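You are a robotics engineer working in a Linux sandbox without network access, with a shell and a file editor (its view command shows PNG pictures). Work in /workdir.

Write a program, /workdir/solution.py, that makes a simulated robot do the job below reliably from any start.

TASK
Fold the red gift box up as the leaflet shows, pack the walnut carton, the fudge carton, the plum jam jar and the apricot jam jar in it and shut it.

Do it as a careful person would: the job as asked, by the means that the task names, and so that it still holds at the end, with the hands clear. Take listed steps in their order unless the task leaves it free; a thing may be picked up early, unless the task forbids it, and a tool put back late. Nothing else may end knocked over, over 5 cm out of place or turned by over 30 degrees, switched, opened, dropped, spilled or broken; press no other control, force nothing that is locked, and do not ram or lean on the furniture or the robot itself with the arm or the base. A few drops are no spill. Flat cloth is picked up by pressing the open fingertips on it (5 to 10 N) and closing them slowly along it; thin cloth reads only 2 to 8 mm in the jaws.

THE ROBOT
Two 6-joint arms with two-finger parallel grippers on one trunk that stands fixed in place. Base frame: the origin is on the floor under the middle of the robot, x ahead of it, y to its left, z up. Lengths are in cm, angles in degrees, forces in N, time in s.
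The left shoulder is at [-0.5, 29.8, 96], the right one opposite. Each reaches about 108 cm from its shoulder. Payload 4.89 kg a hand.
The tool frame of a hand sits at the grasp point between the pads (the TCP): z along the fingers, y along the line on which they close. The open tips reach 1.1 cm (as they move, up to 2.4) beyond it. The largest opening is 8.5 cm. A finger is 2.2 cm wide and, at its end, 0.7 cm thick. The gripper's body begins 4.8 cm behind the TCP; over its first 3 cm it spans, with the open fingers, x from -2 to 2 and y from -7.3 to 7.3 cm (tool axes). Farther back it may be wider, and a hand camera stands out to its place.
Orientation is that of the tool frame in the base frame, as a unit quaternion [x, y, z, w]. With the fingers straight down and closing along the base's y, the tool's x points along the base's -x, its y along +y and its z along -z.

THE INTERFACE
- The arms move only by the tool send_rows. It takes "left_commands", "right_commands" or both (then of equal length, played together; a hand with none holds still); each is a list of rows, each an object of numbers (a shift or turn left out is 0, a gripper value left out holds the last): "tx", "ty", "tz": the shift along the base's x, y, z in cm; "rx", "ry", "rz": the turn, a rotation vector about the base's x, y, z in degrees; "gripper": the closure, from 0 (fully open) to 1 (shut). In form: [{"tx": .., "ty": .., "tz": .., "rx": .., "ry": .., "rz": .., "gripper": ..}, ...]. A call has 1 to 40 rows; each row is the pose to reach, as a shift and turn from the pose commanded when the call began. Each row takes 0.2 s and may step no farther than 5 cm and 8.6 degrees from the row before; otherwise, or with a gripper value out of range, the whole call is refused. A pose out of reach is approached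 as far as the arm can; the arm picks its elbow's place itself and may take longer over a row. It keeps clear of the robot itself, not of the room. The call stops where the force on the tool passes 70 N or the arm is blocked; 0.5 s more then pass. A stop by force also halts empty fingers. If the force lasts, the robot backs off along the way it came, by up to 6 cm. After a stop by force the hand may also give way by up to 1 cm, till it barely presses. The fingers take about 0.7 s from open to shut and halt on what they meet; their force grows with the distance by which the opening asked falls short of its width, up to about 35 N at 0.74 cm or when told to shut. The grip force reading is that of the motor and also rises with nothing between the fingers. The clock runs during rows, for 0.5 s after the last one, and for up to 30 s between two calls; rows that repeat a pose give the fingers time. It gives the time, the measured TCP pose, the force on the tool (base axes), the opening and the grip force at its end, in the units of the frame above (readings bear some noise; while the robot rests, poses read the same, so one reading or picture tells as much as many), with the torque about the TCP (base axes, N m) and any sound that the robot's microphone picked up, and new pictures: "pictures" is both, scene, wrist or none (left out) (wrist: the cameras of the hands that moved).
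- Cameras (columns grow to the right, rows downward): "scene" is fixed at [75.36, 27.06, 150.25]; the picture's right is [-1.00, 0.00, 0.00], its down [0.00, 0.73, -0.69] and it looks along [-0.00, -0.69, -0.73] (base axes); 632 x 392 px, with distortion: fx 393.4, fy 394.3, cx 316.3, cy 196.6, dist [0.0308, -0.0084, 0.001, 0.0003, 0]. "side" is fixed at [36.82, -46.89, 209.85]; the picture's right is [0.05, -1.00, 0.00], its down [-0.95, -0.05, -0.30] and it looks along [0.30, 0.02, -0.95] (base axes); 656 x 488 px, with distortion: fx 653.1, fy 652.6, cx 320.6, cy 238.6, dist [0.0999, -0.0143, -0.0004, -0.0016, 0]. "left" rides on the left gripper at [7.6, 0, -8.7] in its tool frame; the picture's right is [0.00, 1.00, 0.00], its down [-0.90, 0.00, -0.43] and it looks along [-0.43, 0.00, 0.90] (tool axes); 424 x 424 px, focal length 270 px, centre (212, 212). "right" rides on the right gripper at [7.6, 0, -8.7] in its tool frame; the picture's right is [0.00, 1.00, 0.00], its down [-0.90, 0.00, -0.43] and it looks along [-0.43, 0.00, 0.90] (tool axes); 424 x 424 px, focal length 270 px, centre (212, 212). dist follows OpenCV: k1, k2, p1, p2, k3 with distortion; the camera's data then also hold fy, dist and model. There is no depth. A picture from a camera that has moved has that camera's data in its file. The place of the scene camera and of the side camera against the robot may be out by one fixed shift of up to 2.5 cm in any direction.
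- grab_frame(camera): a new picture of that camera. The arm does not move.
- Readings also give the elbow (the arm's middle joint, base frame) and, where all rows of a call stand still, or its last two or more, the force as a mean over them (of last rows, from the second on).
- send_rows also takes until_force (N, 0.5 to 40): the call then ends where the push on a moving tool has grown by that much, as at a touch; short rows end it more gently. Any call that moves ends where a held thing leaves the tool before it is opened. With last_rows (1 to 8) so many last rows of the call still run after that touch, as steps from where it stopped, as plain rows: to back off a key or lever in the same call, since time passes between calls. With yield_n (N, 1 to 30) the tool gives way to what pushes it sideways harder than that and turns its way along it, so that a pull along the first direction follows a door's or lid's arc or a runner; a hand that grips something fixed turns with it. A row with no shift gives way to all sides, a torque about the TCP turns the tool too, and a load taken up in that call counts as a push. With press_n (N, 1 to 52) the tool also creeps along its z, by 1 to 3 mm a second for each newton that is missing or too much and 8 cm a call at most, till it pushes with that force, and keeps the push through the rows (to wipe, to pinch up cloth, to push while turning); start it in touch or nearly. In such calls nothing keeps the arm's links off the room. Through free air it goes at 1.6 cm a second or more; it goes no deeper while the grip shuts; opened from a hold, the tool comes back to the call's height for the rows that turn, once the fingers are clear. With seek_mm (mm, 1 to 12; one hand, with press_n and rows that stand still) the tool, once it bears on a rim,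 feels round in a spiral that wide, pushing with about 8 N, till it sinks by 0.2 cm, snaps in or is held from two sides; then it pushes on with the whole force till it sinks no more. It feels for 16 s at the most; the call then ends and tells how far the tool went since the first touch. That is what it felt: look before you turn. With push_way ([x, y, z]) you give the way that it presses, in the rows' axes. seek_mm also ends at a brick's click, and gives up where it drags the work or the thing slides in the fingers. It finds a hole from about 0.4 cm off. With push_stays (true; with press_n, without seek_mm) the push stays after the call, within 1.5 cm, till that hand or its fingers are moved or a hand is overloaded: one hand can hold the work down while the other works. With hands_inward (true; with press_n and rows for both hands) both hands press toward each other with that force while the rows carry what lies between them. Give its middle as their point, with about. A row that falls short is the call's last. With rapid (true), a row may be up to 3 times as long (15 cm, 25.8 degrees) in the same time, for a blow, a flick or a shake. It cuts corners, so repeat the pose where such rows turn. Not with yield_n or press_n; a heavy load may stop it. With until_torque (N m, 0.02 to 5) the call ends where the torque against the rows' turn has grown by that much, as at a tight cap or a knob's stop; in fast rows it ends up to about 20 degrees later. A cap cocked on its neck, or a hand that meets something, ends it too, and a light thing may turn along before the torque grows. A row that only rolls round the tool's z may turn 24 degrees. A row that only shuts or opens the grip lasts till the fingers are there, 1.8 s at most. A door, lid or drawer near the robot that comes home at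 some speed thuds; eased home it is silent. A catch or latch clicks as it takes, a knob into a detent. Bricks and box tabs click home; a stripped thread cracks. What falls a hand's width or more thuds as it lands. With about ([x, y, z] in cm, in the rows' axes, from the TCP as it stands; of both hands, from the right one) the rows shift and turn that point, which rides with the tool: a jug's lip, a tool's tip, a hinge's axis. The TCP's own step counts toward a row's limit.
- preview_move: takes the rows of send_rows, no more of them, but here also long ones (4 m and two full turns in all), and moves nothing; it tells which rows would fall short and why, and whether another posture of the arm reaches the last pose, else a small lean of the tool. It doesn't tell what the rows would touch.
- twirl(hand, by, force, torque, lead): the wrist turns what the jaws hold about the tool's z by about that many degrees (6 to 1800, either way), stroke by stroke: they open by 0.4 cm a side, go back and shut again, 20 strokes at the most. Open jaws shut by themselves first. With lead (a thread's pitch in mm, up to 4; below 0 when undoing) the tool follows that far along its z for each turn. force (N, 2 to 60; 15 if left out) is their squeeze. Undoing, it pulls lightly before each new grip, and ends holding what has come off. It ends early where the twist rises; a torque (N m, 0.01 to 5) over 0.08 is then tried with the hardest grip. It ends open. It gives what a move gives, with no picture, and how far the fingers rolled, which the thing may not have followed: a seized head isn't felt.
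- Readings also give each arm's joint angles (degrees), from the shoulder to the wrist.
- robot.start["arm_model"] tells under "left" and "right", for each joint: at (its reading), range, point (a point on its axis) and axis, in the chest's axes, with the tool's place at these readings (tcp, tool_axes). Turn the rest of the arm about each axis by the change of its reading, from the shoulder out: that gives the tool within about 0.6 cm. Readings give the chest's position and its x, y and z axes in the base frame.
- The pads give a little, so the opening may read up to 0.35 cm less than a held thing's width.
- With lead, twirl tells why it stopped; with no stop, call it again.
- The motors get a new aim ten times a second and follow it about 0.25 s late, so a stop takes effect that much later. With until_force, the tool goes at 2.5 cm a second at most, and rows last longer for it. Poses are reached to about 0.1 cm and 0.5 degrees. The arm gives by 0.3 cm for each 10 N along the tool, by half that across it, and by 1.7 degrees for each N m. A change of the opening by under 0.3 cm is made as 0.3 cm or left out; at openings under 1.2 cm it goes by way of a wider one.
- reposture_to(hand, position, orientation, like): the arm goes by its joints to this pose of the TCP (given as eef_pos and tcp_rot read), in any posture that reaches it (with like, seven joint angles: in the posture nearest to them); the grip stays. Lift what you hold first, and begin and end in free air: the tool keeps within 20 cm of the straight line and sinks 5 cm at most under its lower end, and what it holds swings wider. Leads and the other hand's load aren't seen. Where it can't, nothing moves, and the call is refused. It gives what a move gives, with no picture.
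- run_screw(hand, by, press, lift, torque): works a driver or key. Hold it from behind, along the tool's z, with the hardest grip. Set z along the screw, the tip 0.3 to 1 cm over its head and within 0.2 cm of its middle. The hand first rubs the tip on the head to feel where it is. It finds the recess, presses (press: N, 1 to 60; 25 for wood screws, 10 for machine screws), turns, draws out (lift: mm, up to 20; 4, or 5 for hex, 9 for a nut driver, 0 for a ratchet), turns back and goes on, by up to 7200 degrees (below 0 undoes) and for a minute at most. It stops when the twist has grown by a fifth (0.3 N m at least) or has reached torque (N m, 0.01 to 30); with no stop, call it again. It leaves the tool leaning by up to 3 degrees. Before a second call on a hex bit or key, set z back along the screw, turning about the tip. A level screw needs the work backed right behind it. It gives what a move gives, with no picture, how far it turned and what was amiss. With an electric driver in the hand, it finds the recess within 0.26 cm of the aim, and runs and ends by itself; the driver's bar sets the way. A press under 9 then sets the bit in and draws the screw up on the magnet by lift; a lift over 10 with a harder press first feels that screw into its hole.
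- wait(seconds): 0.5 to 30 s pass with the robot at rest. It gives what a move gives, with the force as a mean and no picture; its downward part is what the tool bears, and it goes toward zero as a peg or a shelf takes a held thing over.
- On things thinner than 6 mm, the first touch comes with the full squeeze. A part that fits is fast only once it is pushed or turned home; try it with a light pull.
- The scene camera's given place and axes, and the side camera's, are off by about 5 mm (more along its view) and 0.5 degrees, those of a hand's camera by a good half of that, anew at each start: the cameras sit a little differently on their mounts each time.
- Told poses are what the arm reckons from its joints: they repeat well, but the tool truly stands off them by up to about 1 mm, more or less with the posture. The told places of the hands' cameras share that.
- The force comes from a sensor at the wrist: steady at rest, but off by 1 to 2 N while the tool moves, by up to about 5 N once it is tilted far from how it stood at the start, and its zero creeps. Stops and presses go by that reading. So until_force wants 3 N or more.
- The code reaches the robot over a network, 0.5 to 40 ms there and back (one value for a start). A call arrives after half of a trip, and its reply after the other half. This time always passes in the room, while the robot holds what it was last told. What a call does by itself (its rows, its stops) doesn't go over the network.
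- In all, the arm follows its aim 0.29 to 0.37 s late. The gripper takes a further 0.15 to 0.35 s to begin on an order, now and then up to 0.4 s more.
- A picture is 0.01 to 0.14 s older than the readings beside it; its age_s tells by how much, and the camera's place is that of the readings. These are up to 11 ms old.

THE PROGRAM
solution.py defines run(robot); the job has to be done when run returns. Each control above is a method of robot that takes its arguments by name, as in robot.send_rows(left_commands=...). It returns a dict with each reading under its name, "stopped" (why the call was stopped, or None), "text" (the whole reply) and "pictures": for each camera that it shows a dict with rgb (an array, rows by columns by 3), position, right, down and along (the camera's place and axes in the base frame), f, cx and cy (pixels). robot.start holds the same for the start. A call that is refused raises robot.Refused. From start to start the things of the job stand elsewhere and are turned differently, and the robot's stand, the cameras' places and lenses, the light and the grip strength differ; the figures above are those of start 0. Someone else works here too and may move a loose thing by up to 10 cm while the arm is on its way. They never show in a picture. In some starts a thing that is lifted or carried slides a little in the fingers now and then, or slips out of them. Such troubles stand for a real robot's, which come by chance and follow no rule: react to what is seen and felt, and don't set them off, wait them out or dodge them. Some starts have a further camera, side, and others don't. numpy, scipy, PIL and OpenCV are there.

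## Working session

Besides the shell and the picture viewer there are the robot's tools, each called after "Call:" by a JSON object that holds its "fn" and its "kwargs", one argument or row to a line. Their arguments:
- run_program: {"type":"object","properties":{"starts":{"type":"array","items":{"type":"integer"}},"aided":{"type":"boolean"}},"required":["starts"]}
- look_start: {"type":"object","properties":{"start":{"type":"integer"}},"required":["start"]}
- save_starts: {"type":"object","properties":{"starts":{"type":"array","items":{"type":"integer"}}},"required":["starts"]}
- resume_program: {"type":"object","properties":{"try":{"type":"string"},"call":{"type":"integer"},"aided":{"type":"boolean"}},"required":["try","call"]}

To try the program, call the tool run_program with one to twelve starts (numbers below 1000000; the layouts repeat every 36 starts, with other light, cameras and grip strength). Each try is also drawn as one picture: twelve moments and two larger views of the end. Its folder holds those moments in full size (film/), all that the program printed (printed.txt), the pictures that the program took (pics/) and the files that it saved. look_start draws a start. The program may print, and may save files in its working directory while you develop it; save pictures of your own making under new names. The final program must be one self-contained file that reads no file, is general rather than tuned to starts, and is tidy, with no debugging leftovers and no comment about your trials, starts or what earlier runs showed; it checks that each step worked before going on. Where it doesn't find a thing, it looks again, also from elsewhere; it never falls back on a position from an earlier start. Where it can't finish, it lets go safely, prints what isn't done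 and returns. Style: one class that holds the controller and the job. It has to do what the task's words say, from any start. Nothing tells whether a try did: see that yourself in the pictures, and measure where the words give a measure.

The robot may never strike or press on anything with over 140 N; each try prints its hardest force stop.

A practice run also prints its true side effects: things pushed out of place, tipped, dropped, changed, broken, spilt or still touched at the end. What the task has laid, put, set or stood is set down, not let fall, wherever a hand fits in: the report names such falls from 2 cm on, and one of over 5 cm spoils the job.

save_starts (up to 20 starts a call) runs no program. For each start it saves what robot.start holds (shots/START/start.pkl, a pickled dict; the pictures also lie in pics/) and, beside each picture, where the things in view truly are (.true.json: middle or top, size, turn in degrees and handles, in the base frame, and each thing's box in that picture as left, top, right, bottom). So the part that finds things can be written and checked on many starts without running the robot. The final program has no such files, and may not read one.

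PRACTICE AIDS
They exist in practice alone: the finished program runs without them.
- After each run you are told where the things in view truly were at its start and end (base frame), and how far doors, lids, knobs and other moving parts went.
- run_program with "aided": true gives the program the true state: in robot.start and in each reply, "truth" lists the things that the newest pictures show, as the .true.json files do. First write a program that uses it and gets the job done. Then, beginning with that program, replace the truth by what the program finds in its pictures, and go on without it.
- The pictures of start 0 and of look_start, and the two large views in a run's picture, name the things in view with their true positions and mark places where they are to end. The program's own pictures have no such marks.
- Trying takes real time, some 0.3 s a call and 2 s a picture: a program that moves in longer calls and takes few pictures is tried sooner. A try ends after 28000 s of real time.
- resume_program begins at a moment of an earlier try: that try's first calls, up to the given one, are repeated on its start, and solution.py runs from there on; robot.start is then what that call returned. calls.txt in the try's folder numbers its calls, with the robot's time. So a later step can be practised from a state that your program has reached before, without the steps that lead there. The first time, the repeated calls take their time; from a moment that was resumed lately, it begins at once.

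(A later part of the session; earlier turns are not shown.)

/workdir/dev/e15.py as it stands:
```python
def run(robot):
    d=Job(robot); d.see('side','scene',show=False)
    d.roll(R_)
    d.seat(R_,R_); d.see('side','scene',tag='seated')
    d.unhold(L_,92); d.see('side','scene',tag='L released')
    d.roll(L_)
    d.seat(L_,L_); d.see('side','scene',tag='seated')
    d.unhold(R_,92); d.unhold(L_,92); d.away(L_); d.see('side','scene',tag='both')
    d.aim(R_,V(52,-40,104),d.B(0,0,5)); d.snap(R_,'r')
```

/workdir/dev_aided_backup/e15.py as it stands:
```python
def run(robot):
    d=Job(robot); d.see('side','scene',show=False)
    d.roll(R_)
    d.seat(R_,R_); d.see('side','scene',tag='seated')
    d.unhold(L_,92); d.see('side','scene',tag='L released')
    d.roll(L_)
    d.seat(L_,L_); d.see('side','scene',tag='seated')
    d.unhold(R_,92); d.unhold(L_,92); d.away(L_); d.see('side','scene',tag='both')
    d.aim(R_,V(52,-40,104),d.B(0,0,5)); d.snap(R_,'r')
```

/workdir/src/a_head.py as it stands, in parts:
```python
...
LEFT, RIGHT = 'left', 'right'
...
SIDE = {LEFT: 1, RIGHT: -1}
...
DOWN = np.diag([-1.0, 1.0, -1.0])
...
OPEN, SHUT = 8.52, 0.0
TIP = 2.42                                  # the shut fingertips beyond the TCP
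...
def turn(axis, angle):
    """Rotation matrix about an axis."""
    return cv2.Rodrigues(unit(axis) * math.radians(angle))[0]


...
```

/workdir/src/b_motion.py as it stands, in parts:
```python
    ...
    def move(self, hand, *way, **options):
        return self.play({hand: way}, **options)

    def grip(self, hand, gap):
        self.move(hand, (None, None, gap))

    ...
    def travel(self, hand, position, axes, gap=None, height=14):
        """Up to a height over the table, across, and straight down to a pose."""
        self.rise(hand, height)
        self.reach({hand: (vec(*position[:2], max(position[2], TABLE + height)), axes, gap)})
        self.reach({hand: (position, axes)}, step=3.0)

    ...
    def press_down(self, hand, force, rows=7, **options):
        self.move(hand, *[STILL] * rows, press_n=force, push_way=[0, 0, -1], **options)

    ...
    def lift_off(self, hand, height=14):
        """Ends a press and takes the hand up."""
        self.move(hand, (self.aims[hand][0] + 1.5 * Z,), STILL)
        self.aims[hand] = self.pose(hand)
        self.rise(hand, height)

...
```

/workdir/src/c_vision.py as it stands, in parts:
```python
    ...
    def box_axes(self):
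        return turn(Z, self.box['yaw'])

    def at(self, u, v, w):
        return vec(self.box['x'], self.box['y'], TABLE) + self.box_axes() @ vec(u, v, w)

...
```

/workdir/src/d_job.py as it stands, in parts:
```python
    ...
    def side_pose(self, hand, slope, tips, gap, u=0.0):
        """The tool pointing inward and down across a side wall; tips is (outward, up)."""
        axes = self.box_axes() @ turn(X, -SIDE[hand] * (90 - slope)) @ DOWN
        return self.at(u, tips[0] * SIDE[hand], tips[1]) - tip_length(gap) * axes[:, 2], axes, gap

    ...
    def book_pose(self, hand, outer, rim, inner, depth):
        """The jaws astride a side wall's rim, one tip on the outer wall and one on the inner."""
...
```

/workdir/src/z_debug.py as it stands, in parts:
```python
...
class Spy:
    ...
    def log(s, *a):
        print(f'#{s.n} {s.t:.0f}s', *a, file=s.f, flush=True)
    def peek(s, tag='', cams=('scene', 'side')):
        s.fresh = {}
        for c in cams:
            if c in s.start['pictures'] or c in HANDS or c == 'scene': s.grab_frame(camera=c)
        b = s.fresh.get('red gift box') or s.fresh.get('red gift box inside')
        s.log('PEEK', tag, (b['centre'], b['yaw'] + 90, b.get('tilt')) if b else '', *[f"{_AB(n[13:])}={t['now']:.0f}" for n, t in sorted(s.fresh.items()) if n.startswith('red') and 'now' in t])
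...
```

Call:
{"fn": "resume_program", "kwargs": {
  "try": "050_start44",
  "call": 220,
  "aided": true
}}

```text
start 44: the program crashed; ended at 571 s after 99 calls; force stops 0; side effects: gift right roll is still touched; gift right inner is still touched; gift front is still touched; gift left front ear is still touched; gift lid is still touched; gift left dust is still touched; picture: runs/054_start44/film.png
truly, at the start (base frame, cm): red gift box middle [73.9, -27.1, 74.1], turned -86.0 degrees; walnut carton middle [95.7, -5.0, 75.1], turned -100.0 degrees; red gift box inside top [74.3, -27.1, 74.3], turned -86.0 degrees; fudge carton middle [90.4, -54.8, 75.1], turned -83.0 degrees; plum jam jar middle [87.0, 1.2, 76.0], turned -74.0 degrees; apricot jam jar middle [84.7, -65.2, 76.0], turned -66.0 degrees; red gift box right front ear middle [65.4, -39.9, 74.1], turned to -0.0 degrees (shut 90.0, open 0.0); red gift box front wall middle [64.5, -27.7, 74.1], turned to 0.0 degrees (shut 90.0, open 0.0); red gift box right wall top middle [75.0, -43.8, 74.1], turned to 0.0 degrees (shut 90.0, open 0.0); red gift box right outer wall middle [74.8, -40.2, 74.1], turned to 0.0 degrees (shut 90.0, open 0.0); red gift box right inner wall middle [75.2, -47.4, 74.1], turned to 0.0 degrees (shut 90.0, open 0.0); jar lid middle [72.5, 12.0, 75.3], turned 0.0 degrees; red gift box left inner wall middle [72.6, -6.8, 74.1], turned to 0.0 degrees (shut 90.0, open 0.0); red gift box left front ear middle [63.8, -15.5, 74.1], turned to -0.0 degrees (shut 90.0, open 0.0); red gift box left wall top middle [72.8, -10.3, 74.1], turned to 0.0 degrees (shut 90.0, open 0.0); red gift box right back ear middle [84.0, -38.7, 74.1], turned to 0.0 degrees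 (shut 90.0, open 0.0)
truly, at the end (base frame, cm): red gift box middle [68.9, -23.6, 74.1], turned -90.0 degrees; walnut carton middle [64.9, -69.0, 75.1], turned -90.0 degrees; red gift box inside top [69.3, -23.6, 74.3], turned -90.0 degrees; fudge carton middle [90.4, -54.8, 75.1], turned -83.0 degrees; plum jam jar middle [65.2, -77.9, 76.0], turned -100.0 degrees; apricot jam jar middle [84.7, -65.2, 76.0], turned -66.0 degrees; red gift box right outer wall middle [69.0, -33.4, 77.5], turned to 90.0 degrees (shut 90.0, open 0.0); red gift box right inner wall middle [69.0, -32.6, 77.8], turned to 110.0 degrees (shut 90.0, open 0.0); red gift box right wall top middle [69.0, -33.1, 80.9], turned to 66.9 degrees (shut 90.0, open 0.0); red gift box right front ear middle [65.5, -33.1, 77.4], turned to 89.6 degrees (shut 90.0, open 0.0); red gift box right back ear middle [72.4, -33.1, 77.3], turned to 89.6 degrees (shut 90.0, open 0.0); red gift box left front ear middle [65.4, -13.9, 77.4], turned to 85.4 degrees (shut 90.0, open 0.0); red gift box left outer wall middle [68.9, -11.7, 76.7], turned to 50.6 degrees (shut 90.0, open 0.0); red gift box left back ear middle [72.4, -14.0, 77.3], turned to 87.2 degrees (shut 90.0, open 0.0); red gift box left wall top middle [68.9, -9.4, 79.5], turned to 0.4 degrees (shut 90.0, open 0.0); red gift box left inner wall middle [68.9, -7.8, 82.7], turned to 13.8 degrees (shut 90.0, open 0.0)
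truly, parts that move: red gift box right front ear turns from 90 (shut) to 0 (open) degrees: -0 at the start, -0 to 111.2 on the way, 89.6 at the end; red gift box front wall turns from 90 (shut) to 0 (open) degrees: 0 at the start, 0 to 104.4 on the way, 92.2 at the end; red gift box right wall top turns from 90 (shut) to 0 (open) degrees: 0 at the start, -0.1 to 70 on the way, 66.9 at the end; red gift box right outer wall turns from 90 (shut) to 0 (open) degrees: 0 at the start, -0.1 to 102.7 on the way, 90 at the end; red gift box right inner wall turns from 90 (shut) to 0 (open) degrees: 0 at the start, 0 to 130 on the way, 110 at the end; red gift box left inner wall turns from 90 (shut) to 0 (open) degrees: 0 at the start, 0 to 39.3 on the way, 13.8 at the end; red gift box left front ear turns from 90 (shut) to 0 (open) degrees: -0 at the start, -0 to 113.7 on the way, 85.4 at the end; red gift box left wall top turns from 90 (shut) to 0 (open) degrees: 0 at the start, -5.2 to 9.2 on the way, 0.4 at the end
#319 !! lock_side right the tabs of the right wall did not click
Traceback (most recent call last):
  File "solution.py", line 1240, in run
    r.n = RESUME['call']; vars(g).update(pickle.loads(RESUME['state'])); exec(RESUME['code'], {**globals(), 'g': g, 'r': r})
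                                                                         ~~~~^^^^^^^^^^^^^^^^^^^^^^^^^^^^^^^^^^^^^^^^^^^^^^^
  File "<string>", line 9, in <module>
  File "solution.py", line 1213, in f
    o = inner(self, *a, **k)
  File "solution.py", line 944, in make_tray
    self.lock_side(RIGHT)
    ~~~~~~~~~~~~~~^^^^^^^
  File "solution.py", line 1213, in f
    o = inner(self, *a, **k)
  File "solution.py", line 938, in lock_side
    raise RuntimeError(f'the tabs of the {hand} wall did not click')
RuntimeError: the tabs of the right wall did not click
```

```bash
cd /workdir && cut -c1-200 runs/054_start44/log.txt | grep -vE "F\[ ?-?[0-3]\.[0-9]? +-?[0-3]\.[0-9]? +-?[0-3]\.[0-9]? ?\]" 
```

```text
#220 0s > crease_back_wall
#223 380s   . {'press_n': 40, 'push_stays': True} l[7] [ 67.05 -20.25  76.95] F[-7.6  6.1 39.9] g0.84 
#226 391s   .  r[24] [ 71.7  -34.05  82.82] F[1.8 1.6 5.9] g0.0 (lF[-8.  5. 39.]) 
#227 400s   . {'seconds': 8} (lF[-7.  5. 40.]) 
#228 400s PEEK dwell ([68.4, -23.3, 74.1], -1.0, 0) bw=87 fw=61 lbe=63 lfe=60 low=0 rbe=71 rfe=60 rw=-0 row=0 rr=0
#231 403s   .  l[2] [ 67.   -20.32  76.99] F[-1.9  1.6 13. ] g0.72 
#239 412s SEE 0.93 [ 68.41 -23.34  -1.2 ] ([68.4, -23.3], -1.0) fw=63/61 bw=41/40 lfe=60/60 lbe=65/63 liw=16/15 rfe=61/60 rbe=66/64 riw=15/16
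#239 412s > crease_outer_wall right
#242 420s   . {'press_n': 40, 'push_stays': True} l[7] [ 67.47 -19.75  76.92] F[-7.4  5.3 39.1] g0.84 
#247 430s   .  r[8] [ 68.29 -28.61  86.2 ] F[-0.5 -1.   8.3] g1.56 (lF[-6.  5. 39.]) 
#248 440s   . {'seconds': 9} (lF[-6.  6. 39.]) (rF[ 0. -0.  9.]) 
#249 440s PEEK dwell ([68.4, -23.3, 74.1], -1.0, 0) bw=39 fw=54 lbe=63 lfe=60 low=0 rbe=106 rfe=111 riw=18 row=103 rr=5
#250 442s LEFT-TOOL
#251 444s   . {'press_n': 40, 'push_stays': True} l[7] [ 67.48 -19.77  76.92] F[-6.3  3.1 40.9] g0.84 
#255 449s   .  l[2] [ 67.4  -19.8   76.96] F[-2.7  1.9 15.4] g0.76 
#263 458s SEE 0.88 [ 68.49 -23.37  -1.18] ([68.4, -23.3], -1.0) fw=55/53 bw=40/39 lfe=63/60 lbe=66/63 liw=17/15 rfe=63/67 rbe=66/64 row=57/57 riw=16/14
#263 458s > crease_outer_wall left
#268 468s   . {'press_n': 40, 'push_stays': True} r[7] [ 67.33 -26.38  76.88] F[-8.8  2.9 41.5] g0.92 
#273 478s   .  l[8] [ 68.66 -17.97  86.16] F[0.  4.8 6.3] g1.44 (rF[-8.  2. 40.]) 
#274 487s   . {'seconds': 9} (rF[-7.  1. 40.]) 
#275 487s PEEK dwell ([68.5, -23.4, 74.1], -1.0, 0) bw=39 fw=51 lbe=108 lfe=113 liw=14 low=104 lr=3 rfe=66 row=57 rr=1
#276 489s LEFT-TOOL
#277 491s   . {'press_n': 40, 'push_stays': True} r[7] [ 67.41 -26.41  76.86] F[-7.8  0.2 40.9] g0.88 
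#281 495s   .  r[2] [ 67.36 -26.42  76.91] F[ 0.2 -1.   7.5] g0.72 
#282 496s LEFT-TOOL
#288 503s SEE 0.85 [ 68.58 -23.44  -1.  ] ([68.5, -23.4], -1.0) fw=53/51 bw=40 lfe=67/67 lbe=66/63 low=59/59 liw=17/14 rfe=64/66 rbe=66/64 row=56/57 riw=17/14
#288 503s > make_tray
#288 503s > stand_walls_up
#296 522s   .  l[15] [ 68.43 -13.99  82.28] F[-0.8  1.6 11.5] g6.16 
#297 524s   . {'press_n': 30, 'push_stays': True} l[7] [ 68.3  -14.06  81.73] F[-7.3  1.7 29.4] g7.4 
#299 527s > roll_side right
#302 531s SEE 0.79 [ 68.73 -23.38  -2.58] ([68.5, -23.5], -2.0) fw=91/92 bw=93/92 lid=-13/-14 lfe=84/88 lbe=84/89 low=57/51 liw=17/14 lw=5/-2 rfe=84 rbe=84 row=46 riw=16
#305 543s   .  r[36] [ 69.27 -31.44  79.68] F[ -1.5 -15.5   9. ] g4.08 (lF[ 0.  1. 28.]) 
#306 545s > lock_side right
#308 550s   . {'press_n': 25} r[7] [ 68.87 -32.97  77.97] F[-2.6 -1.3 24.7] g1.6 (lF[-5. -0. 28.]) 
#309 551s   .  r[1] [ 68.85 -33.11  77.9 ] F[-3.9 -5.1 23.2] g1.08 (lF[-5.  0. 28.]) 
#310 552s   .  r[1] [ 68.85 -33.02  77.79] F[-1.2 -4.8 21.7] g1.56 (lF[-5.  0. 28.]) 
#311 555s   . {'press_n': 45} r[7] [ 68.83 -33.05  77.69] F[-3.1 -5.8 43.7] g1.56 (lF[-2.  0. 29.]) 
#312 557s   .  r[1] [ 68.85 -33.16  77.69] F[-6.6 -8.5 50.6] g1.04 (lF[ 0.  1. 29.]) 
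#314 562s   . {'press_n': 15} r[7] [ 68.89 -33.22  77.78] F[ 1.9  0.8 13.5] g1.56 (lF[ 3. -1. 29.]) 
#315 563s   .  r[1] [ 68.89 -33.18  77.77] F[ 3.1  0.6 15. ] g1.0 (lF[ 2. -0. 29.]) 
#317 567s   . {'press_n': 35} r[7] [ 68.82 -33.2   77.71] F[-1.5 -2.3 33.7] g1.56 (lF[ 2.  1. 30.]) 
#318 568s   .  r[1] [ 68.81 -33.17  77.69] F[-3.  -1.9 34.9] g1.0 (lF[ 2.  2. 29.]) 
#319 571s !! lock_side the tabs of the right wall did not click
```

```bash
cd /workdir && grep -h -B3 "click" runs/050_start5/log.txt runs/03[89]_*/log.txt runs/040*/log.txt | grep -v '!!' | cut -c1-190 | head -40; awk '/^#(30[2-9]) /' runs/054_start44/log.txt | cut -c1-150; ls runs/054_start44/film
```

```text
#358 670s LEFT-TOOL
#359 672s   .  r[2] [ 69.56 -32.19  78.5 ] F[-1.   6.3  3.8] g2.25 (lF[-3.  1. 20.]) 
#360 674s   .  r[7] [ 68.21 -32.81  79.34] F[-0.6  0.6  0.4] g0.95 (lF[-3.  0. 19.]) 
#361 678s   . {'press_n': 50} r[14] [ 68.28 -32.85  77.61] F[-3.1 -1.7 50.4] g0.95 (lF[-2. -4. 19.])  TEXT heard: click, click
--
#379 710s   .  l[2] [ 70.25 -14.48  77.54] F[-3.8  4.4  8.9] g2.35 (rF[-2. -0. 10.]) 
#380 714s   .  l[7] [ 68.97 -13.98  78.  ] F[ 1.3  4.  -4.2] g1.25 (rF[-1. -3.  8.]) 
#381 717s   . {'press_n': 50} l[14] [ 69.03 -14.03  77.59] F[-7.7 11.4 50.5] g1.2 
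--
#350 622s   .  r[36] [ 69.94 -31.23  78.79] F[ 1.9  0.6 -0.2] g3.52 STOP stopped in row 36 (right hand): the held thing left the tool; the commanded pose is now th
#351 623s   .  r[2] [ 69.98 -32.2   78.67] F[-0.3  3.   7. ] g1.85 
#352 626s   .  r[7] [ 68.57 -32.66  79.3 ] F[-1.   3.4 -2.3] g0.95 
#353 630s   . {'press_n': 50} r[14] [ 68.65 -32.68  77.76] F[-4.1  0.5 46.4] g0.93  TEXT heard: click, click
--
#366 654s   .  l[36] [ 69.99 -15.22  78.83] F[ 0.   1.3 -0.1] g3.48 STOP stopped in row 36 (left hand): the held thing left the tool; the commanded pose is now the
#367 656s   .  l[2] [ 70.1  -14.46  78.7 ] F[-2.9 -1.1  6. ] g2.25 
#368 658s   .  l[7] [ 68.69 -14.01  79.47] F[0.4 3.4 2.4] g0.95 
#369 662s   . {'press_n': 50} l[14] [ 68.82 -14.03  78.07] F[-1.9  9.3 44.2] g0.95  TEXT heard: click, click
#302 531s SEE 0.79 [ 68.73 -23.38  -2.58] ([68.5, -23.5], -2.0) fw=91/92 bw=93/92 lid=-13/-14 lfe=84/88 lbe=84/89 low=57/51 liw=17/14 lw=5/-2 rfe=84 r
#303 533s   .  r[6] [ 68.39 -48.45  91.97] F[-1.  -0.3 -2.8] g0.0 (lF[-2. -1. 29.]) 
#304 535s   .  r[6] [ 68.37 -48.4   79.19] F[-1.1 -0.1 -2.8] g0.0 (lF[-4.  0. 30.]) 
#305 543s   .  r[36] [ 69.27 -31.44  79.68] F[ -1.5 -15.5   9. ] g4.08 (lF[ 0.  1. 28.]) 
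#306 545s   .  r[3] [ 69.15 -32.62  78.41] F[ 1.4 -3.1  1.4] g1.84 (lF[ 1.  2. 28.]) 
#306 545s > lock_side right
#307 548s   .  r[5] [ 68.84 -32.93  78.58] F[-1.7  0.7  2.8] g1.56 (lF[-6.  1. 29.]) 
#308 550s   . {'press_n': 25} r[7] [ 68.87 -32.97  77.97] F[-2.6 -1.3 24.7] g1.6 (lF[-5. -0. 28.]) 
#309 551s   .  r[1] [ 68.85 -33.11  77.9 ] F[-3.9 -5.1 23.2] g1.08 (lF[-5.  0. 28.]) 
00_0s.png
01_26s.png
02_56s.png
03_80s.png
04_104s.png
05_130s.png
06_182s.png
07_231s.png
08_293s.png
09_362s.png
10_463s.png
11_571s.png
```

View /workdir/runs/054_start44/film.png

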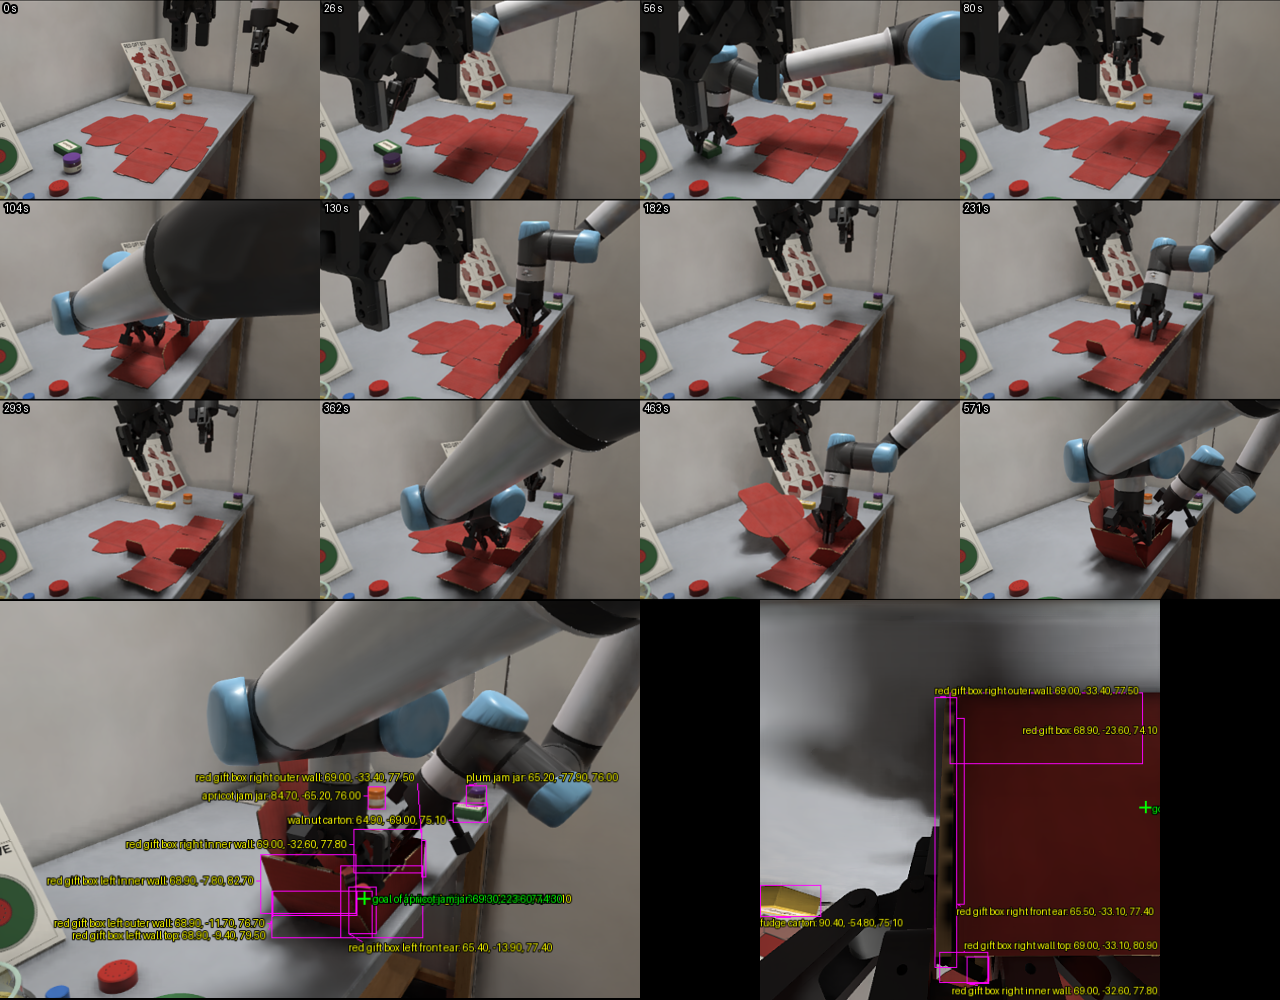

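```bash
cd /workdir && ls dev runs | tr '\n' ' '; echo; for r in 028 029 030; do d=$(ls -d runs/${r}_*); echo "== $d"; ls $d | tr '\n' ' '; cut -c1-170 $d/printed.txt | tail -22; done
```

```text
dev: e1.py e10.py e11.py e12.py e13.py e14.py e15.py e16.py e17.py e18.py e19.py e2.py e20.py e3.py e4.py e5.py e6.py e7.py e8.py e9.py job.py lib.py x1.py  runs: 003_start0 004_start0 005_start0 006_start0 007_start0 008_start0 009_start0 010_start0 011_start0 012_start0 013_start0 014_start0 015_start0 016_start0 017_start0 018_start0 019_start0 020_start0 021_start0 022_start0 023_start0 024_start0 025_start0 026_start0 027_start0 028_start0 029_start0 030_start0 031_start0 032_start0 033_start0 034_start0 035_start19 035_start27 035_start3 035_start44 035_start52 035_start85 036_start3 037_start3 038_start3 039_start3 040_start3 041_start3 042_start3 043_start3 044_start3 045_start3 046_start3 047_start3 048_start3 049_start19 049_start27 049_start44 049_start5 049_start52 049_start85 050_start19 050_start27 050_start44 050_start5 051_start44 052_start44 053_start27 054_start44 
== runs/028_start0
calls.txt film film.png pics printed.txt s01_r.png s02_r.png solution.py  SEE  #2 ([68.8, -23.1, 74.1], -1.0, 0) bw=83 fw=83 rbe=90 rfe=90 riw=108 row=90 rwt=70
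{'name': 'red gift box right inner wall', 'centre': [68.6, -32.2, 77.7], 'handles': [[68.6, -32.1, 75.3]], 'moves': 'turns', 'axis': [-1.0, 0.02, 0.0], 'pivot': [68.6, -3
  SNAP 1 r ([68.8, -23.1, 74.1], -1.0, 0) bw=83 fw=83 liw=60 lid=-1 rbe=90 rfe=90 riw=108 row=90 rwt=70
#7 t=430.1 r: p=[ 68.55 -32.56  77.17] err=[-0.09 -0.01 -0.  ] F=[-0.4  0.2  0.7] gap=0.92  
 SEE deep squeeze #8 ([68.8, -23.0, 74.2], -1.0, 0) bw=83 fw=83 lfe=81 rbe=90 rfe=90 riw=111 row=90 rwt=69
#9 t=431.5 r: p=[ 68.62 -32.57  77.18] err=[-0.02 -0.02  0.41] F=[-2.7  0.5 10.9] gap=0.92  
 SEE down #10 ([68.9, -23.0, 74.1], -1.0, 0) bw=83 fw=83 lfe=81 rbe=90 rfe=90 riw=110 row=90 rwt=70
#11 t=433.2 r: p=[ 68.62 -32.57  77.19] err=[-0.02 -0.02  0.42] F=[-0.2  0.3  0.4] gap=2.52  
 SEE open #12 ([68.9, -23.1, 74.1], -1.0, 0) bw=83 fw=83 lfe=81 rbe=90 rfe=90 riw=109 row=90 rwt=70
  SNAP 2 r ([68.9, -23.1, 74.1], -1.0, 0) bw=83 fw=83 liw=60 lid=-1 rbe=90 rfe=90 riw=109 row=90 rwt=70
== runs/029_start0
calls.txt film film.png pics printed.txt solution.py  SEE (91, 54, 68, 5.6) #10 ([68.5, -23.4, 74.1], -1.0, 0) lbe=88 lfe=86 liw=16 low=42 rbe=90 rfe=90 riw=41 row=90 rwt=77
  ( stopped in row 3 (right hand): the held thing left the tool; the commanded pose is now the measured one )
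#12 t=353.1 r: p=[ 68.38 -31.46  78.59] err=[ 0.02 -0.01  0.01] F=[0.2 1.6 2.3] gap=3.56  
 SEE (91, 68, 82, 5.5) #13 ([68.5, -23.2, 74.1], -1.0, 0) lbe=90 lfe=88 liw=16 low=43 rbe=90 rfe=90 riw=50 row=90 rwt=99
#14 t=354.8 r: p=[ 68.33 -31.87  78.34] err=[-0.02  0.01  0.07] F=[0.4 1.1 1.5] gap=2.56  
 SEE (91, 74, 90, 5.3) #15 ([68.5, -23.2, 74.1], -1.0, 0) lbe=90 lfe=88 liw=16 low=43 rbe=90 rfe=90 riw=62 row=90 rwt=98
#16 t=356.4 r: p=[ 68.35 -32.37  78.51] err=[ 0.01 -0.03  0.14] F=[0.4 0.2 2.9] gap=2.0  
 SEE (91, 78, 96, 5.0) #17 ([68.5, -23.3, 74.1], -1.0, 0) lbe=88 lfe=87 liw=16 low=43 rbe=90 rfe=90 riw=85 row=89 rwt=82
#18 t=358.3 r: p=[ 68.32 -32.81  78.71] err=[-0.02 -0.06  0.06] F=[ 0.3 -2.6  0. ] gap=0.92  
 SEE squeezed #19 ([68.5, -23.3, 74.2], -1.0, 0) lbe=88 lfe=87 liw=16 low=43 rbe=90 rfe=90 riw=109 row=90 rwt=71
#20 t=359.7 r: p=[ 68.36 -32.78  78.69] err=[ 0.02 -0.03  0.04] F=[-0.3  0.5  0.1] gap=2.12  
 SEE rolled #23 ([68.5, -23.3, 74.2], -1.0, 0) bw=90 fw=91 lbe=88 lfe=87 liw=16 llw=-2 low=43 rwt=78
  TEXT send_rows 366.4 ['heard: click, click']
#25 t=366.4 r: p=[ 68.39 -32.19  83.17] err=[0. 0. 0.] F=[-4.8  0.6 14.2] gap=0.0  heard: click, click
 SEE press 15 #27 ([68.5, -23.3, 74.1], -1.0, 0) lbe=88 lfe=87 liw=16 low=43 rbe=90 rfe=90 riw=89 row=90 rwt=90
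#28 t=369.2 r: p=[ 68.4  -32.21  83.04] err=[0. 0. 0.] F=[-7.4  0.4 30.7] gap=0.0  
 SEE press 30 #30 ([68.6, -23.3, 74.1], -1.0, 0) lbe=88 lfe=87 liw=16 low=43 rbe=90 rfe=90 riw=86 row=90 rwt=95
#31 t=372.0 r: p=[ 68.42 -32.19  82.99] err=[0. 0. 0.] F=[-12.5   0.3  50. ] gap=0.0  
 SEE press 50 #33 ([68.6, -23.3, 74.1], -1.0, 0) lbe=88 lfe=87 liw=16 low=43 rbe=90 rfe=90 riw=86 row=90 rwt=95
#34 t=373.8 r: p=[ 68.43 -32.22  82.99] err=[0. 0. 0.] F=[-11.9   7.1  47.9] gap=0.0  
 SEE wiggle #36 ([68.6, -23.3, 74.1], -1.0, 0) lbe=88 lfe=87 liw=16 low=43 rbe=90 rfe=90 riw=86 row=90 rwt=95
 SEE up #39 ([68.6, -23.3, 74.2], -1.0, 0) lbe=88 lfe=87 liw=16 llw=-2 low=43 riw=86 row=90 rwt=95
== runs/030_start0
calls.txt film film.png pics printed.txt solution.py  SEE  #2 ([68.8, -23.1, 74.1], -1.0, 0) bw=83 fw=83 rbe=90 rfe=90 riw=108 row=90 rwt=70
#4 t=422.7 r: p=[ 68.87 -32.61  79.42] err=[-0.13 -0.04  0.08] F=[0.9 1.8 0. ] gap=0.92  
 SEE pinched #5 ([68.8, -23.1, 74.2], -1.0, 0) bw=83 fw=83 lbe=81 rbe=90 rfe=90 riw=111 row=90 rwt=70
#6 t=425.8 r: p=[ 68.87 -32.6   79.38] err=[0. 0. 0.] F=[-4.   2.1 24.9] gap=0.92  
 SEE press 25 #8 ([68.8, -23.1, 74.2], -1.0, 0) bw=83 fw=83 lbe=81 rbe=90 rfe=90 riw=110 row=90 rwt=70
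tip w 3.2432668252813954
#9 t=429.0 r: p=[ 68.89 -32.62  79.12] err=[0. 0. 0.] F=[-6.5  2.1 36.8] gap=0.96  
 SEE press 38 #11 ([68.8, -23.1, 74.2], -1.0, 0) bw=83 fw=83 lbe=81 rbe=90 rfe=90 riw=103 row=90 rwt=77
tip w 2.9832668252814045
  TEXT send_rows 432.2 ['heard: click, click']
#12 t=432.2 r: p=[ 69.09 -32.63  77.28] err=[0. 0. 0.] F=[-1.8  2.  49.1] gap=0.92  heard: click, click
 SEE press 50 #14 ([68.8, -23.1, 74.2], -1.0, 0) bw=84 fw=84 lbe=80 rbe=90 rfe=90 riw=96 row=90 rwt=85
tip w 1.1432668252814011
#15 t=434.9 r: p=[ 69.14 -32.63  77.31] err=[0.05 0.   0.03] F=[0.5 2.5 1.7] gap=2.52  
 SEE up #18 ([68.9, -23.1, 74.1], -1.0, 0) bw=85 fw=85 rbe=90 rfe=90 riw=94 row=90 rwt=86
```

```bash
cd /workdir && grep -l "wiggle" dev/*.py; grep -B12 -A3 "wiggle" dev/e15.py | cut -c1-200 | head -40
cat > dev/x1.py <<'EOF'
g.pressing={LEFT:30}; self=g; hand=RIGHT
C=('scene','right')
r.peek('start',cams=C)
self.grip(hand,2.2)
self.lift_off(hand,16)
r.peek('released',cams=C)
axes=self.box_axes() @ turn(Z, -90*SIDE[hand]) @ DOWN
self.travel(hand,self.at(0,9.3*SIDE[hand],7.8+TIP),axes,SHUT,16)
r.peek('over',cams=C)
for f in (10,20,30):
    self.press_down(hand,f)
    r.peek('press %d'%f,cams=C)
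EOF
python3 tools/build.py resume 054_start44 319 "$(cat dev/x1.py)"
```

```text
unused: set()
```

Call:
{"fn": "resume_program", "kwargs": {
  "try": "054_start44",
  "call": 319,
  "aided": true
}}

```text
start 44: the program ran to its end; ended at 587 s after 22 calls; force stops 0; side effects: gift right inner is still touched; gift front is still touched; gift left front ear is still touched; gift left back ear is still touched; picture: runs/055_start44/film.png
truly, at the start (base frame, cm): red gift box middle [73.9, -27.1, 74.1], turned -86.0 degrees; walnut carton middle [95.7, -5.0, 75.1], turned -100.0 degrees; red gift box inside top [74.3, -27.1, 74.3], turned -86.0 degrees; fudge carton middle [90.4, -54.8, 75.1], turned -83.0 degrees; plum jam jar middle [87.0, 1.2, 76.0], turned -74.0 degrees; apricot jam jar middle [84.7, -65.2, 76.0], turned -66.0 degrees; red gift box right front ear middle [65.4, -39.9, 74.1], turned to -0.0 degrees (shut 90.0, open 0.0); red gift box front wall middle [64.5, -27.7, 74.1], turned to 0.0 degrees (shut 90.0, open 0.0); red gift box right wall top middle [75.0, -43.8, 74.1], turned to 0.0 degrees (shut 90.0, open 0.0); red gift box right outer wall middle [74.8, -40.2, 74.1], turned to 0.0 degrees (shut 90.0, open 0.0); red gift box right inner wall middle [75.2, -47.4, 74.1], turned to 0.0 degrees (shut 90.0, open 0.0); jar lid middle [72.5, 12.0, 75.3], turned 0.0 degrees; red gift box left inner wall middle [72.6, -6.8, 74.1], turned to 0.0 degrees (shut 90.0, open 0.0); red gift box left front ear middle [63.8, -15.5, 74.1], turned to -0.0 degrees (shut 90.0, open 0.0); red gift box left wall top middle [72.8, -10.3, 74.1], turned to 0.0 degrees (shut 90.0, open 0.0); red gift box right back ear middle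 [84.0, -38.7, 74.1], turned to 0.0 degrees (shut 90.0, open 0.0)
truly, at the end (base frame, cm): red gift box middle [68.9, -23.7, 74.1], turned -90.0 degrees; walnut carton middle [64.9, -69.0, 75.1], turned -90.0 degrees; red gift box inside top [69.3, -23.7, 74.3], turned -90.0 degrees; fudge carton middle [90.4, -54.8, 75.1], turned -83.0 degrees; plum jam jar middle [65.2, -77.9, 76.0], turned -100.0 degrees; apricot jam jar middle [84.7, -65.2, 76.0], turned -66.0 degrees; red gift box right inner wall middle [68.9, -33.8, 80.6], turned to 90.0 degrees (shut 90.0, open 0.0); red gift box left front ear middle [65.5, -14.0, 77.4], turned to 84.7 degrees (shut 90.0, open 0.0); red gift box left outer wall middle [69.0, -11.6, 76.6], turned to 46.6 degrees (shut 90.0, open 0.0); red gift box left back ear middle [72.4, -14.1, 77.4], turned to 85.8 degrees (shut 90.0, open 0.0); red gift box left wall top middle [69.0, -9.1, 79.2], turned to 0.4 degrees (shut 90.0, open 0.0); red gift box right wall top middle [68.9, -37.0, 80.2], turned to 28.3 degrees (shut 90.0, open 0.0); red gift box right front ear middle [65.4, -33.3, 77.4], turned to 88.9 degrees (shut 90.0, open 0.0); red gift box right outer wall middle [68.9, -35.3, 77.0], turned to 58.8 degrees (shut 90.0, open 0.0); red gift box right back ear middle [72.3, -33.3, 77.4], turned to 88.4 degrees (shut 90.0, open 0.0); red gift box left inner wall middle [69.0, -7.3, 82.3], turned to 13.8 degrees (shut 90.0, open 0.0)
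truly, parts that move: red gift box right front ear turns from 90 (shut) to 0 (open) degrees: -0 at the start, -0 to 111.2 on the way, 88.9 at the end; red gift box front wall turns from 90 (shut) to 0 (open) degrees: 0 at the start, 0 to 92.2 on the way, 88 at the end; red gift box right wall top turns from 90 (shut) to 0 (open) degrees: 0 at the start, 0 to 70 on the way, 28.3 at the end; red gift box right outer wall turns from 90 (shut) to 0 (open) degrees: 0 at the start, 0 to 102.7 on the way, 58.8 at the end; red gift box right inner wall turns from 90 (shut) to 0 (open) degrees: 0 at the start, 0 to 130 on the way, 90 at the end; red gift box left inner wall turns from 90 (shut) to 0 (open) degrees: 0 at the start, 0 to 27 on the way, 13.8 at the end; red gift box left front ear turns from 90 (shut) to 0 (open) degrees: -0 at the start, -0 to 113.7 on the way, 84.7 at the end; red gift box left wall top turns from 90 (shut) to 0 (open) degrees: 0 at the start, -5.2 to 8 on the way, 0.4 at the end
```

```bash
cd /workdir && cut -c1-200 runs/055_start44/log.txt
```

```text
#321 0s PEEK start ([68.9, -23.6, 74.1], 0.0, 0) lbe=87 lfe=85 liw=14 low=51 lr=0 rbe=90 rfe=90 riw=110 row=90 rr=67
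#322 572s   .  r[1] [ 68.81 -33.18  77.81] F[0.8 0.7 2.1] g2.24 (lF[-2. -2. 16.]) 
#323 573s   .  r[2] [ 68.87 -33.26  77.86] F[0.4 0.3 4.4] g2.24 (lF[-2. -2. 15.]) 
#324 574s   .  r[4] [ 68.83 -33.21  89.9 ] F[ 0.1  1.2 -0.4] g2.24 (lF[ 0. -1. 14.]) 
#326 574s PEEK released ([69.0, -23.9, 74.6], 0.0, 3) fw=88 lbe=86 lfe=85 liw=14 lw=-2 low=49 lr=0 riw=72 rw=-1 rr=40
#327 578s   .  r[13] [ 68.3  -32.57  89.86] F[ 0.4 -0.4  0.4] g0.0 (lF[-0. -1. 14.]) 
#328 579s   .  r[3] [ 68.3  -32.57  89.87] F[ 0.4 -0.2  0.4] g0.0 (lF[-1. -1. 15.]) 
#329 580s   .  r[2] [ 68.34 -32.69  90.01] F[ 0.4 -0.2  0.6] g0.0 (lF[-0. -1. 15.]) 
#330 581s   .  r[3] [ 68.34 -32.68  84.23] F[ 0.8 -0.4  0.7] g0.0 (lF[-1. -2. 15.]) 
#332 581s PEEK over ([69.0, -23.8, 74.5], 0.0, 2) lbe=86 lfe=85 liw=14 low=49 lr=0 rbe=87 rfe=86 riw=75 row=57 rr=40
#333 583s   . {'press_n': 10} r[7] [ 68.28 -32.74  83.37] F[-3.2 -1.9 10.1] g0.0 (lF[ 1. -5. 14.]) 
#335 583s PEEK press 10 ([68.9, -23.7, 74.1], 0.0, 0) lbe=86 lfe=85 liw=14 low=48 lr=0 rbe=87 rfe=86 riw=79 row=57 rr=39
#336 585s   . {'press_n': 20} r[7] [ 68.29 -32.69  83.29] F[-3.9 -0.3 19. ] g0.0 (lF[ 1. -5. 14.]) 
#338 585s PEEK press 20 ([68.9, -23.7, 74.1], 0.0, 0) lbe=86 lfe=85 liw=14 low=48 lr=0 rbe=87 rfe=86 riw=86 row=58 rr=32
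#339 587s   . {'press_n': 30} r[7] [ 68.3  -32.64  83.25] F[-6.5  0.4 29.7] g0.0 (lF[ 2. -5. 13.]) 
#341 587s PEEK press 30 ([68.9, -23.7, 74.1], 0.0, 0) lbe=86 lfe=85 liw=14 low=47 lr=0 rbe=88 rfe=89 riw=90 row=59 rr=28
```

```bash
cd /workdir && sed -i "s/{t\['now'\]:.0f}\" for n, t in sorted/{t['now']:.1f}\" for n, t in sorted/" src/z_debug.py && cat > dev/x1.py <<'EOF'
g.pressing={LEFT:30}; self=g; hand=RIGHT
C=('right',)
r.peek('start',cams=C)
self.grip(hand,0.85); r.log(self.reply['right_grasp_force'])
r.peek('closed',cams=C)
for f in (8,20,35,50):
    self.press_down(hand,f); r.log(self.reply['right_grasp_force'])
    r.peek('press %d'%f,cams=C)
    if 'click' in self.heard: break
else:
    self.grip(hand,SHUT); r.peek('shut',cams=C); r.log(self.reply['right_grasp_force'])
    self.grip(hand,0.85); r.peek('relax',cams=C); r.log(self.reply['right_grasp_force'])
EOF
python3 tools/build.py resume 054_start44 307 "$(cat dev/x1.py)"
```

```text
unused: set()
```

Call:
{"fn": "resume_program", "kwargs": {
  "try": "054_start44",
  "call": 307,
  "aided": true
}}

```text
start 44: the program ran to its end; ended at 562 s after 15 calls; force stops 0; side effects: gift right side is still touched; gift right roll is still touched; gift right inner is still touched; gift left front ear is still touched; gift lid is still touched; gift left dust is still touched; picture: runs/056_start44/film.png
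truly, at the start (base frame, cm): red gift box middle [73.9, -27.1, 74.1], turned -86.0 degrees; walnut carton middle [95.7, -5.0, 75.1], turned -100.0 degrees; red gift box inside top [74.3, -27.1, 74.3], turned -86.0 degrees; fudge carton middle [90.4, -54.8, 75.1], turned -83.0 degrees; plum jam jar middle [87.0, 1.2, 76.0], turned -74.0 degrees; apricot jam jar middle [84.7, -65.2, 76.0], turned -66.0 degrees; red gift box right front ear middle [65.4, -39.9, 74.1], turned to -0.0 degrees (shut 90.0, open 0.0); red gift box front wall middle [64.5, -27.7, 74.1], turned to 0.0 degrees (shut 90.0, open 0.0); red gift box right wall top middle [75.0, -43.8, 74.1], turned to 0.0 degrees (shut 90.0, open 0.0); red gift box right outer wall middle [74.8, -40.2, 74.1], turned to 0.0 degrees (shut 90.0, open 0.0); red gift box right inner wall middle [75.2, -47.4, 74.1], turned to 0.0 degrees (shut 90.0, open 0.0); jar lid middle [72.5, 12.0, 75.3], turned 0.0 degrees; red gift box left inner wall middle [72.6, -6.8, 74.1], turned to 0.0 degrees (shut 90.0, open 0.0); red gift box left front ear middle [63.8, -15.5, 74.1], turned to -0.0 degrees (shut 90.0, open 0.0); red gift box left wall top middle [72.8, -10.3, 74.1], turned to 0.0 degrees (shut 90.0, open 0.0); red gift box right back ear middle [84.0, -38.7, 74.1], turned to 0.0 degrees (shut 90.0, open 0.0)
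truly, at the end (base frame, cm): red gift box middle [69.0, -23.6, 74.1], turned -90.0 degrees; walnut carton middle [64.9, -69.0, 75.1], turned -90.0 degrees; red gift box inside top [69.4, -23.6, 74.3], turned -90.0 degrees; fudge carton middle [90.4, -54.8, 75.1], turned -83.0 degrees; plum jam jar middle [65.2, -77.9, 76.0], turned -100.0 degrees; apricot jam jar middle [84.7, -65.2, 76.0], turned -66.0 degrees; red gift box right inner wall middle [69.0, -32.8, 77.8], turned to 115.3 degrees (shut 90.0, open 0.0); red gift box right outer wall middle [69.0, -33.4, 77.5], turned to 90.2 degrees (shut 90.0, open 0.0); red gift box right wall top middle [69.0, -33.1, 80.9], turned to 64.5 degrees (shut 90.0, open 0.0); red gift box right front ear middle [65.7, -33.1, 77.3], turned to 89.8 degrees (shut 90.0, open 0.0); red gift box right back ear middle [72.4, -33.1, 77.3], turned to 89.8 degrees (shut 90.0, open 0.0); red gift box left front ear middle [65.6, -14.0, 77.3], turned to 88.0 degrees (shut 90.0, open 0.0); red gift box left outer wall middle [68.9, -11.7, 76.7], turned to 50.7 degrees (shut 90.0, open 0.0); red gift box left wall top middle [68.9, -9.4, 79.5], turned to 0.4 degrees (shut 90.0, open 0.0); red gift box left back ear middle [72.2, -14.0, 77.3], turned to 88.1 degrees (shut 90.0, open 0.0); red gift box left inner wall middle [68.9, -7.8, 82.7], turned to 13.8 degrees (shut 90.0, open 0.0)
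truly, parts that move: red gift box right front ear turns from 90 (shut) to 0 (open) degrees: -0 at the start, -0 to 111.2 on the way, 89.8 at the end; red gift box front wall turns from 90 (shut) to 0 (open) degrees: 0 at the start, 0 to 92.2 on the way, 92.2 at the end; red gift box right wall top turns from 90 (shut) to 0 (open) degrees: 0 at the start, 0 to 66.7 on the way, 64.5 at the end; red gift box right outer wall turns from 90 (shut) to 0 (open) degrees: 0 at the start, 0 to 102.7 on the way, 90.2 at the end; red gift box right inner wall turns from 90 (shut) to 0 (open) degrees: 0 at the start, 0 to 130 on the way, 115.3 at the end; red gift box left inner wall turns from 90 (shut) to 0 (open) degrees: 0 at the start, 0 to 27 on the way, 13.8 at the end; red gift box left front ear turns from 90 (shut) to 0 (open) degrees: -0 at the start, -0 to 113.7 on the way, 88 at the end; red gift box left wall top turns from 90 (shut) to 0 (open) degrees: 0 at the start, -5.2 to 8 on the way, 0.4 at the end
```

```bash
cd /workdir && cut -c1-200 runs/056_start44/log.txt
```

```text
#308 0s PEEK start ([68.9, -23.6, 74.1], 0.0, 0) lbe=88.1 lfe=88.1 liw=13.8 low=50.7 lr=0.4 rbe=90.0 rfe=90.0 riw=124.6 row=90.4 rr=47.6
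#309 550s   .  r[1] [ 68.84 -33.04  78.56] F[-1.8 -5.8  0.9] g1.2 (lF[-6.  1. 29.]) 
#309 550s 11.4
#310 550s PEEK closed ([68.9, -23.6, 74.1], 0.0, 0) lbe=88.1 lfe=88.0 liw=13.8 low=50.7 lr=0.4 rbe=90.1 rfe=90.1 riw=124.1 row=90.5 rr=52.3
#311 552s   . {'press_n': 8} r[7] [ 68.84 -33.07  78.53] F[-2.7 -5.6  7.4] g1.12 (lF[-5.  1. 29.]) 
#311 552s 9.7
#312 552s PEEK press 8 ([69.0, -23.6, 74.1], 0.0, 0) lbe=88.1 lfe=88.0 liw=13.8 low=50.7 lr=0.4 rbe=90.1 rfe=90.1 riw=122.7 row=90.4 rr=54.8
#313 554s   . {'press_n': 20} r[7] [ 68.95 -33.11  77.96] F[-0.4 -5.9 18.4] g1.08 (lF[-4.  0. 28.]) 
#313 554s 8.6
#314 554s PEEK press 20 ([69.0, -23.6, 74.1], 0.0, 0) lbe=88.1 lfe=88.0 liw=13.8 low=50.7 lr=0.4 rbe=90.0 rfe=90.0 riw=120.9 row=90.4 rr=57.7
#315 556s   . {'press_n': 35} r[7] [ 68.92 -33.11  77.83] F[-2.7 -7.2 35.5] g1.04 (lF[-2. -1. 28.]) 
#315 556s 8.9
#316 556s PEEK press 35 ([69.0, -23.6, 74.1], 0.0, 0) lbe=88.1 lfe=88.0 liw=13.8 low=50.7 lr=0.4 rbe=90.0 rfe=90.0 riw=118.1 row=90.4 rr=61.5
#317 558s   . {'press_n': 50} r[7] [ 68.89 -33.12  77.75] F[-2.3 -7.8 51. ] g1.04 (lF[-1. -1. 28.]) 
#317 558s 8.4
#318 558s PEEK press 50 ([69.0, -23.6, 74.1], 0.0, 0) lbe=88.1 lfe=88.0 liw=13.8 low=50.7 lr=0.4 rbe=89.8 rfe=89.8 riw=113.8 row=90.3 rr=66.0
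#319 560s   .  r[1] [ 68.88 -33.13  77.71] F[-4.3 -7.5 52.4] g1.04 (lF[ 0. -1. 28.]) 
#320 560s PEEK shut ([69.0, -23.6, 74.1], 0.0, 0) lbe=88.1 lfe=88.0 liw=13.8 low=50.7 lr=0.4 rbe=89.7 rfe=89.7 riw=113.2 row=90.2 rr=66.7
#320 560s 28.3
#321 562s   .  r[1] [ 68.86 -33.14  77.82] F[-2.3  1.5  0.9] g1.0 (lF[-1.  1. 29.]) 
#322 562s PEEK relax ([69.0, -23.6, 74.1], 0.0, 0) lbe=88.1 lfe=88.0 liw=13.8 low=50.7 lr=0.4 rbe=89.8 rfe=89.8 riw=115.3 row=90.2 rr=64.5
#322 562s 4.3
```

```bash
cd /workdir
cat > dev/x1.py <<'EOF'
g.pressing={LEFT:30}; self=g; hand=RIGHT
C=('right','scene')
way = [self.side_pose(hand, 35, tips, SHUT, u=0.8) for tips in ((23, 3.8), (19.5, 3.8), (16.5, 6.3))]
self.travel(hand, *way[0], 18)
self.move(hand,*way[1:],step=1.0,twist=5.0)
for ph in ([(55,3,17,1.8),(75,3,17,1.6),(90,5,17,1.5)],[(91,25,20,1.5),(91,50,20,1.7)],[(91,72,22,2.0),(91,88,25,2.5)],[(91,88,32,4.0),(91,88,42,5.0),(91,88,52,5.3)],[(91,68,82,5.5),(91,74,90,5.3)],[(91,78,96,5.0)]):
    self.move(hand,*[self.book_pose(hand,*c) for c in ph],step=1.0,twist=5.0)
    r.peek(str(ph[-1]),cams=C)
axes = self.box_axes() @ turn(Y, -35) @ DOWN
self.move(hand, (self.at(2, 9.47 * SIDE[hand], 2.7) - TIP * axes[:, 2], axes)); r.peek('leaned',cams=C)
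self.grip(hand,SHUT); r.peek('shut',cams=C)
self.grip(hand,0.85); r.log(self.reply['right_grasp_force'])
r.peek('closed',cams=C)
for f in (8,20,35,50):
    self.press_down(hand,f); r.log(self.reply['right_grasp_force'])
    r.peek('press %d'%f,cams=C)
    if 'click' in self.heard: break
EOF
python3 tools/build.py resume 054_start44 299 "$(cat dev/x1.py)"
```

```text
unused: set()
```

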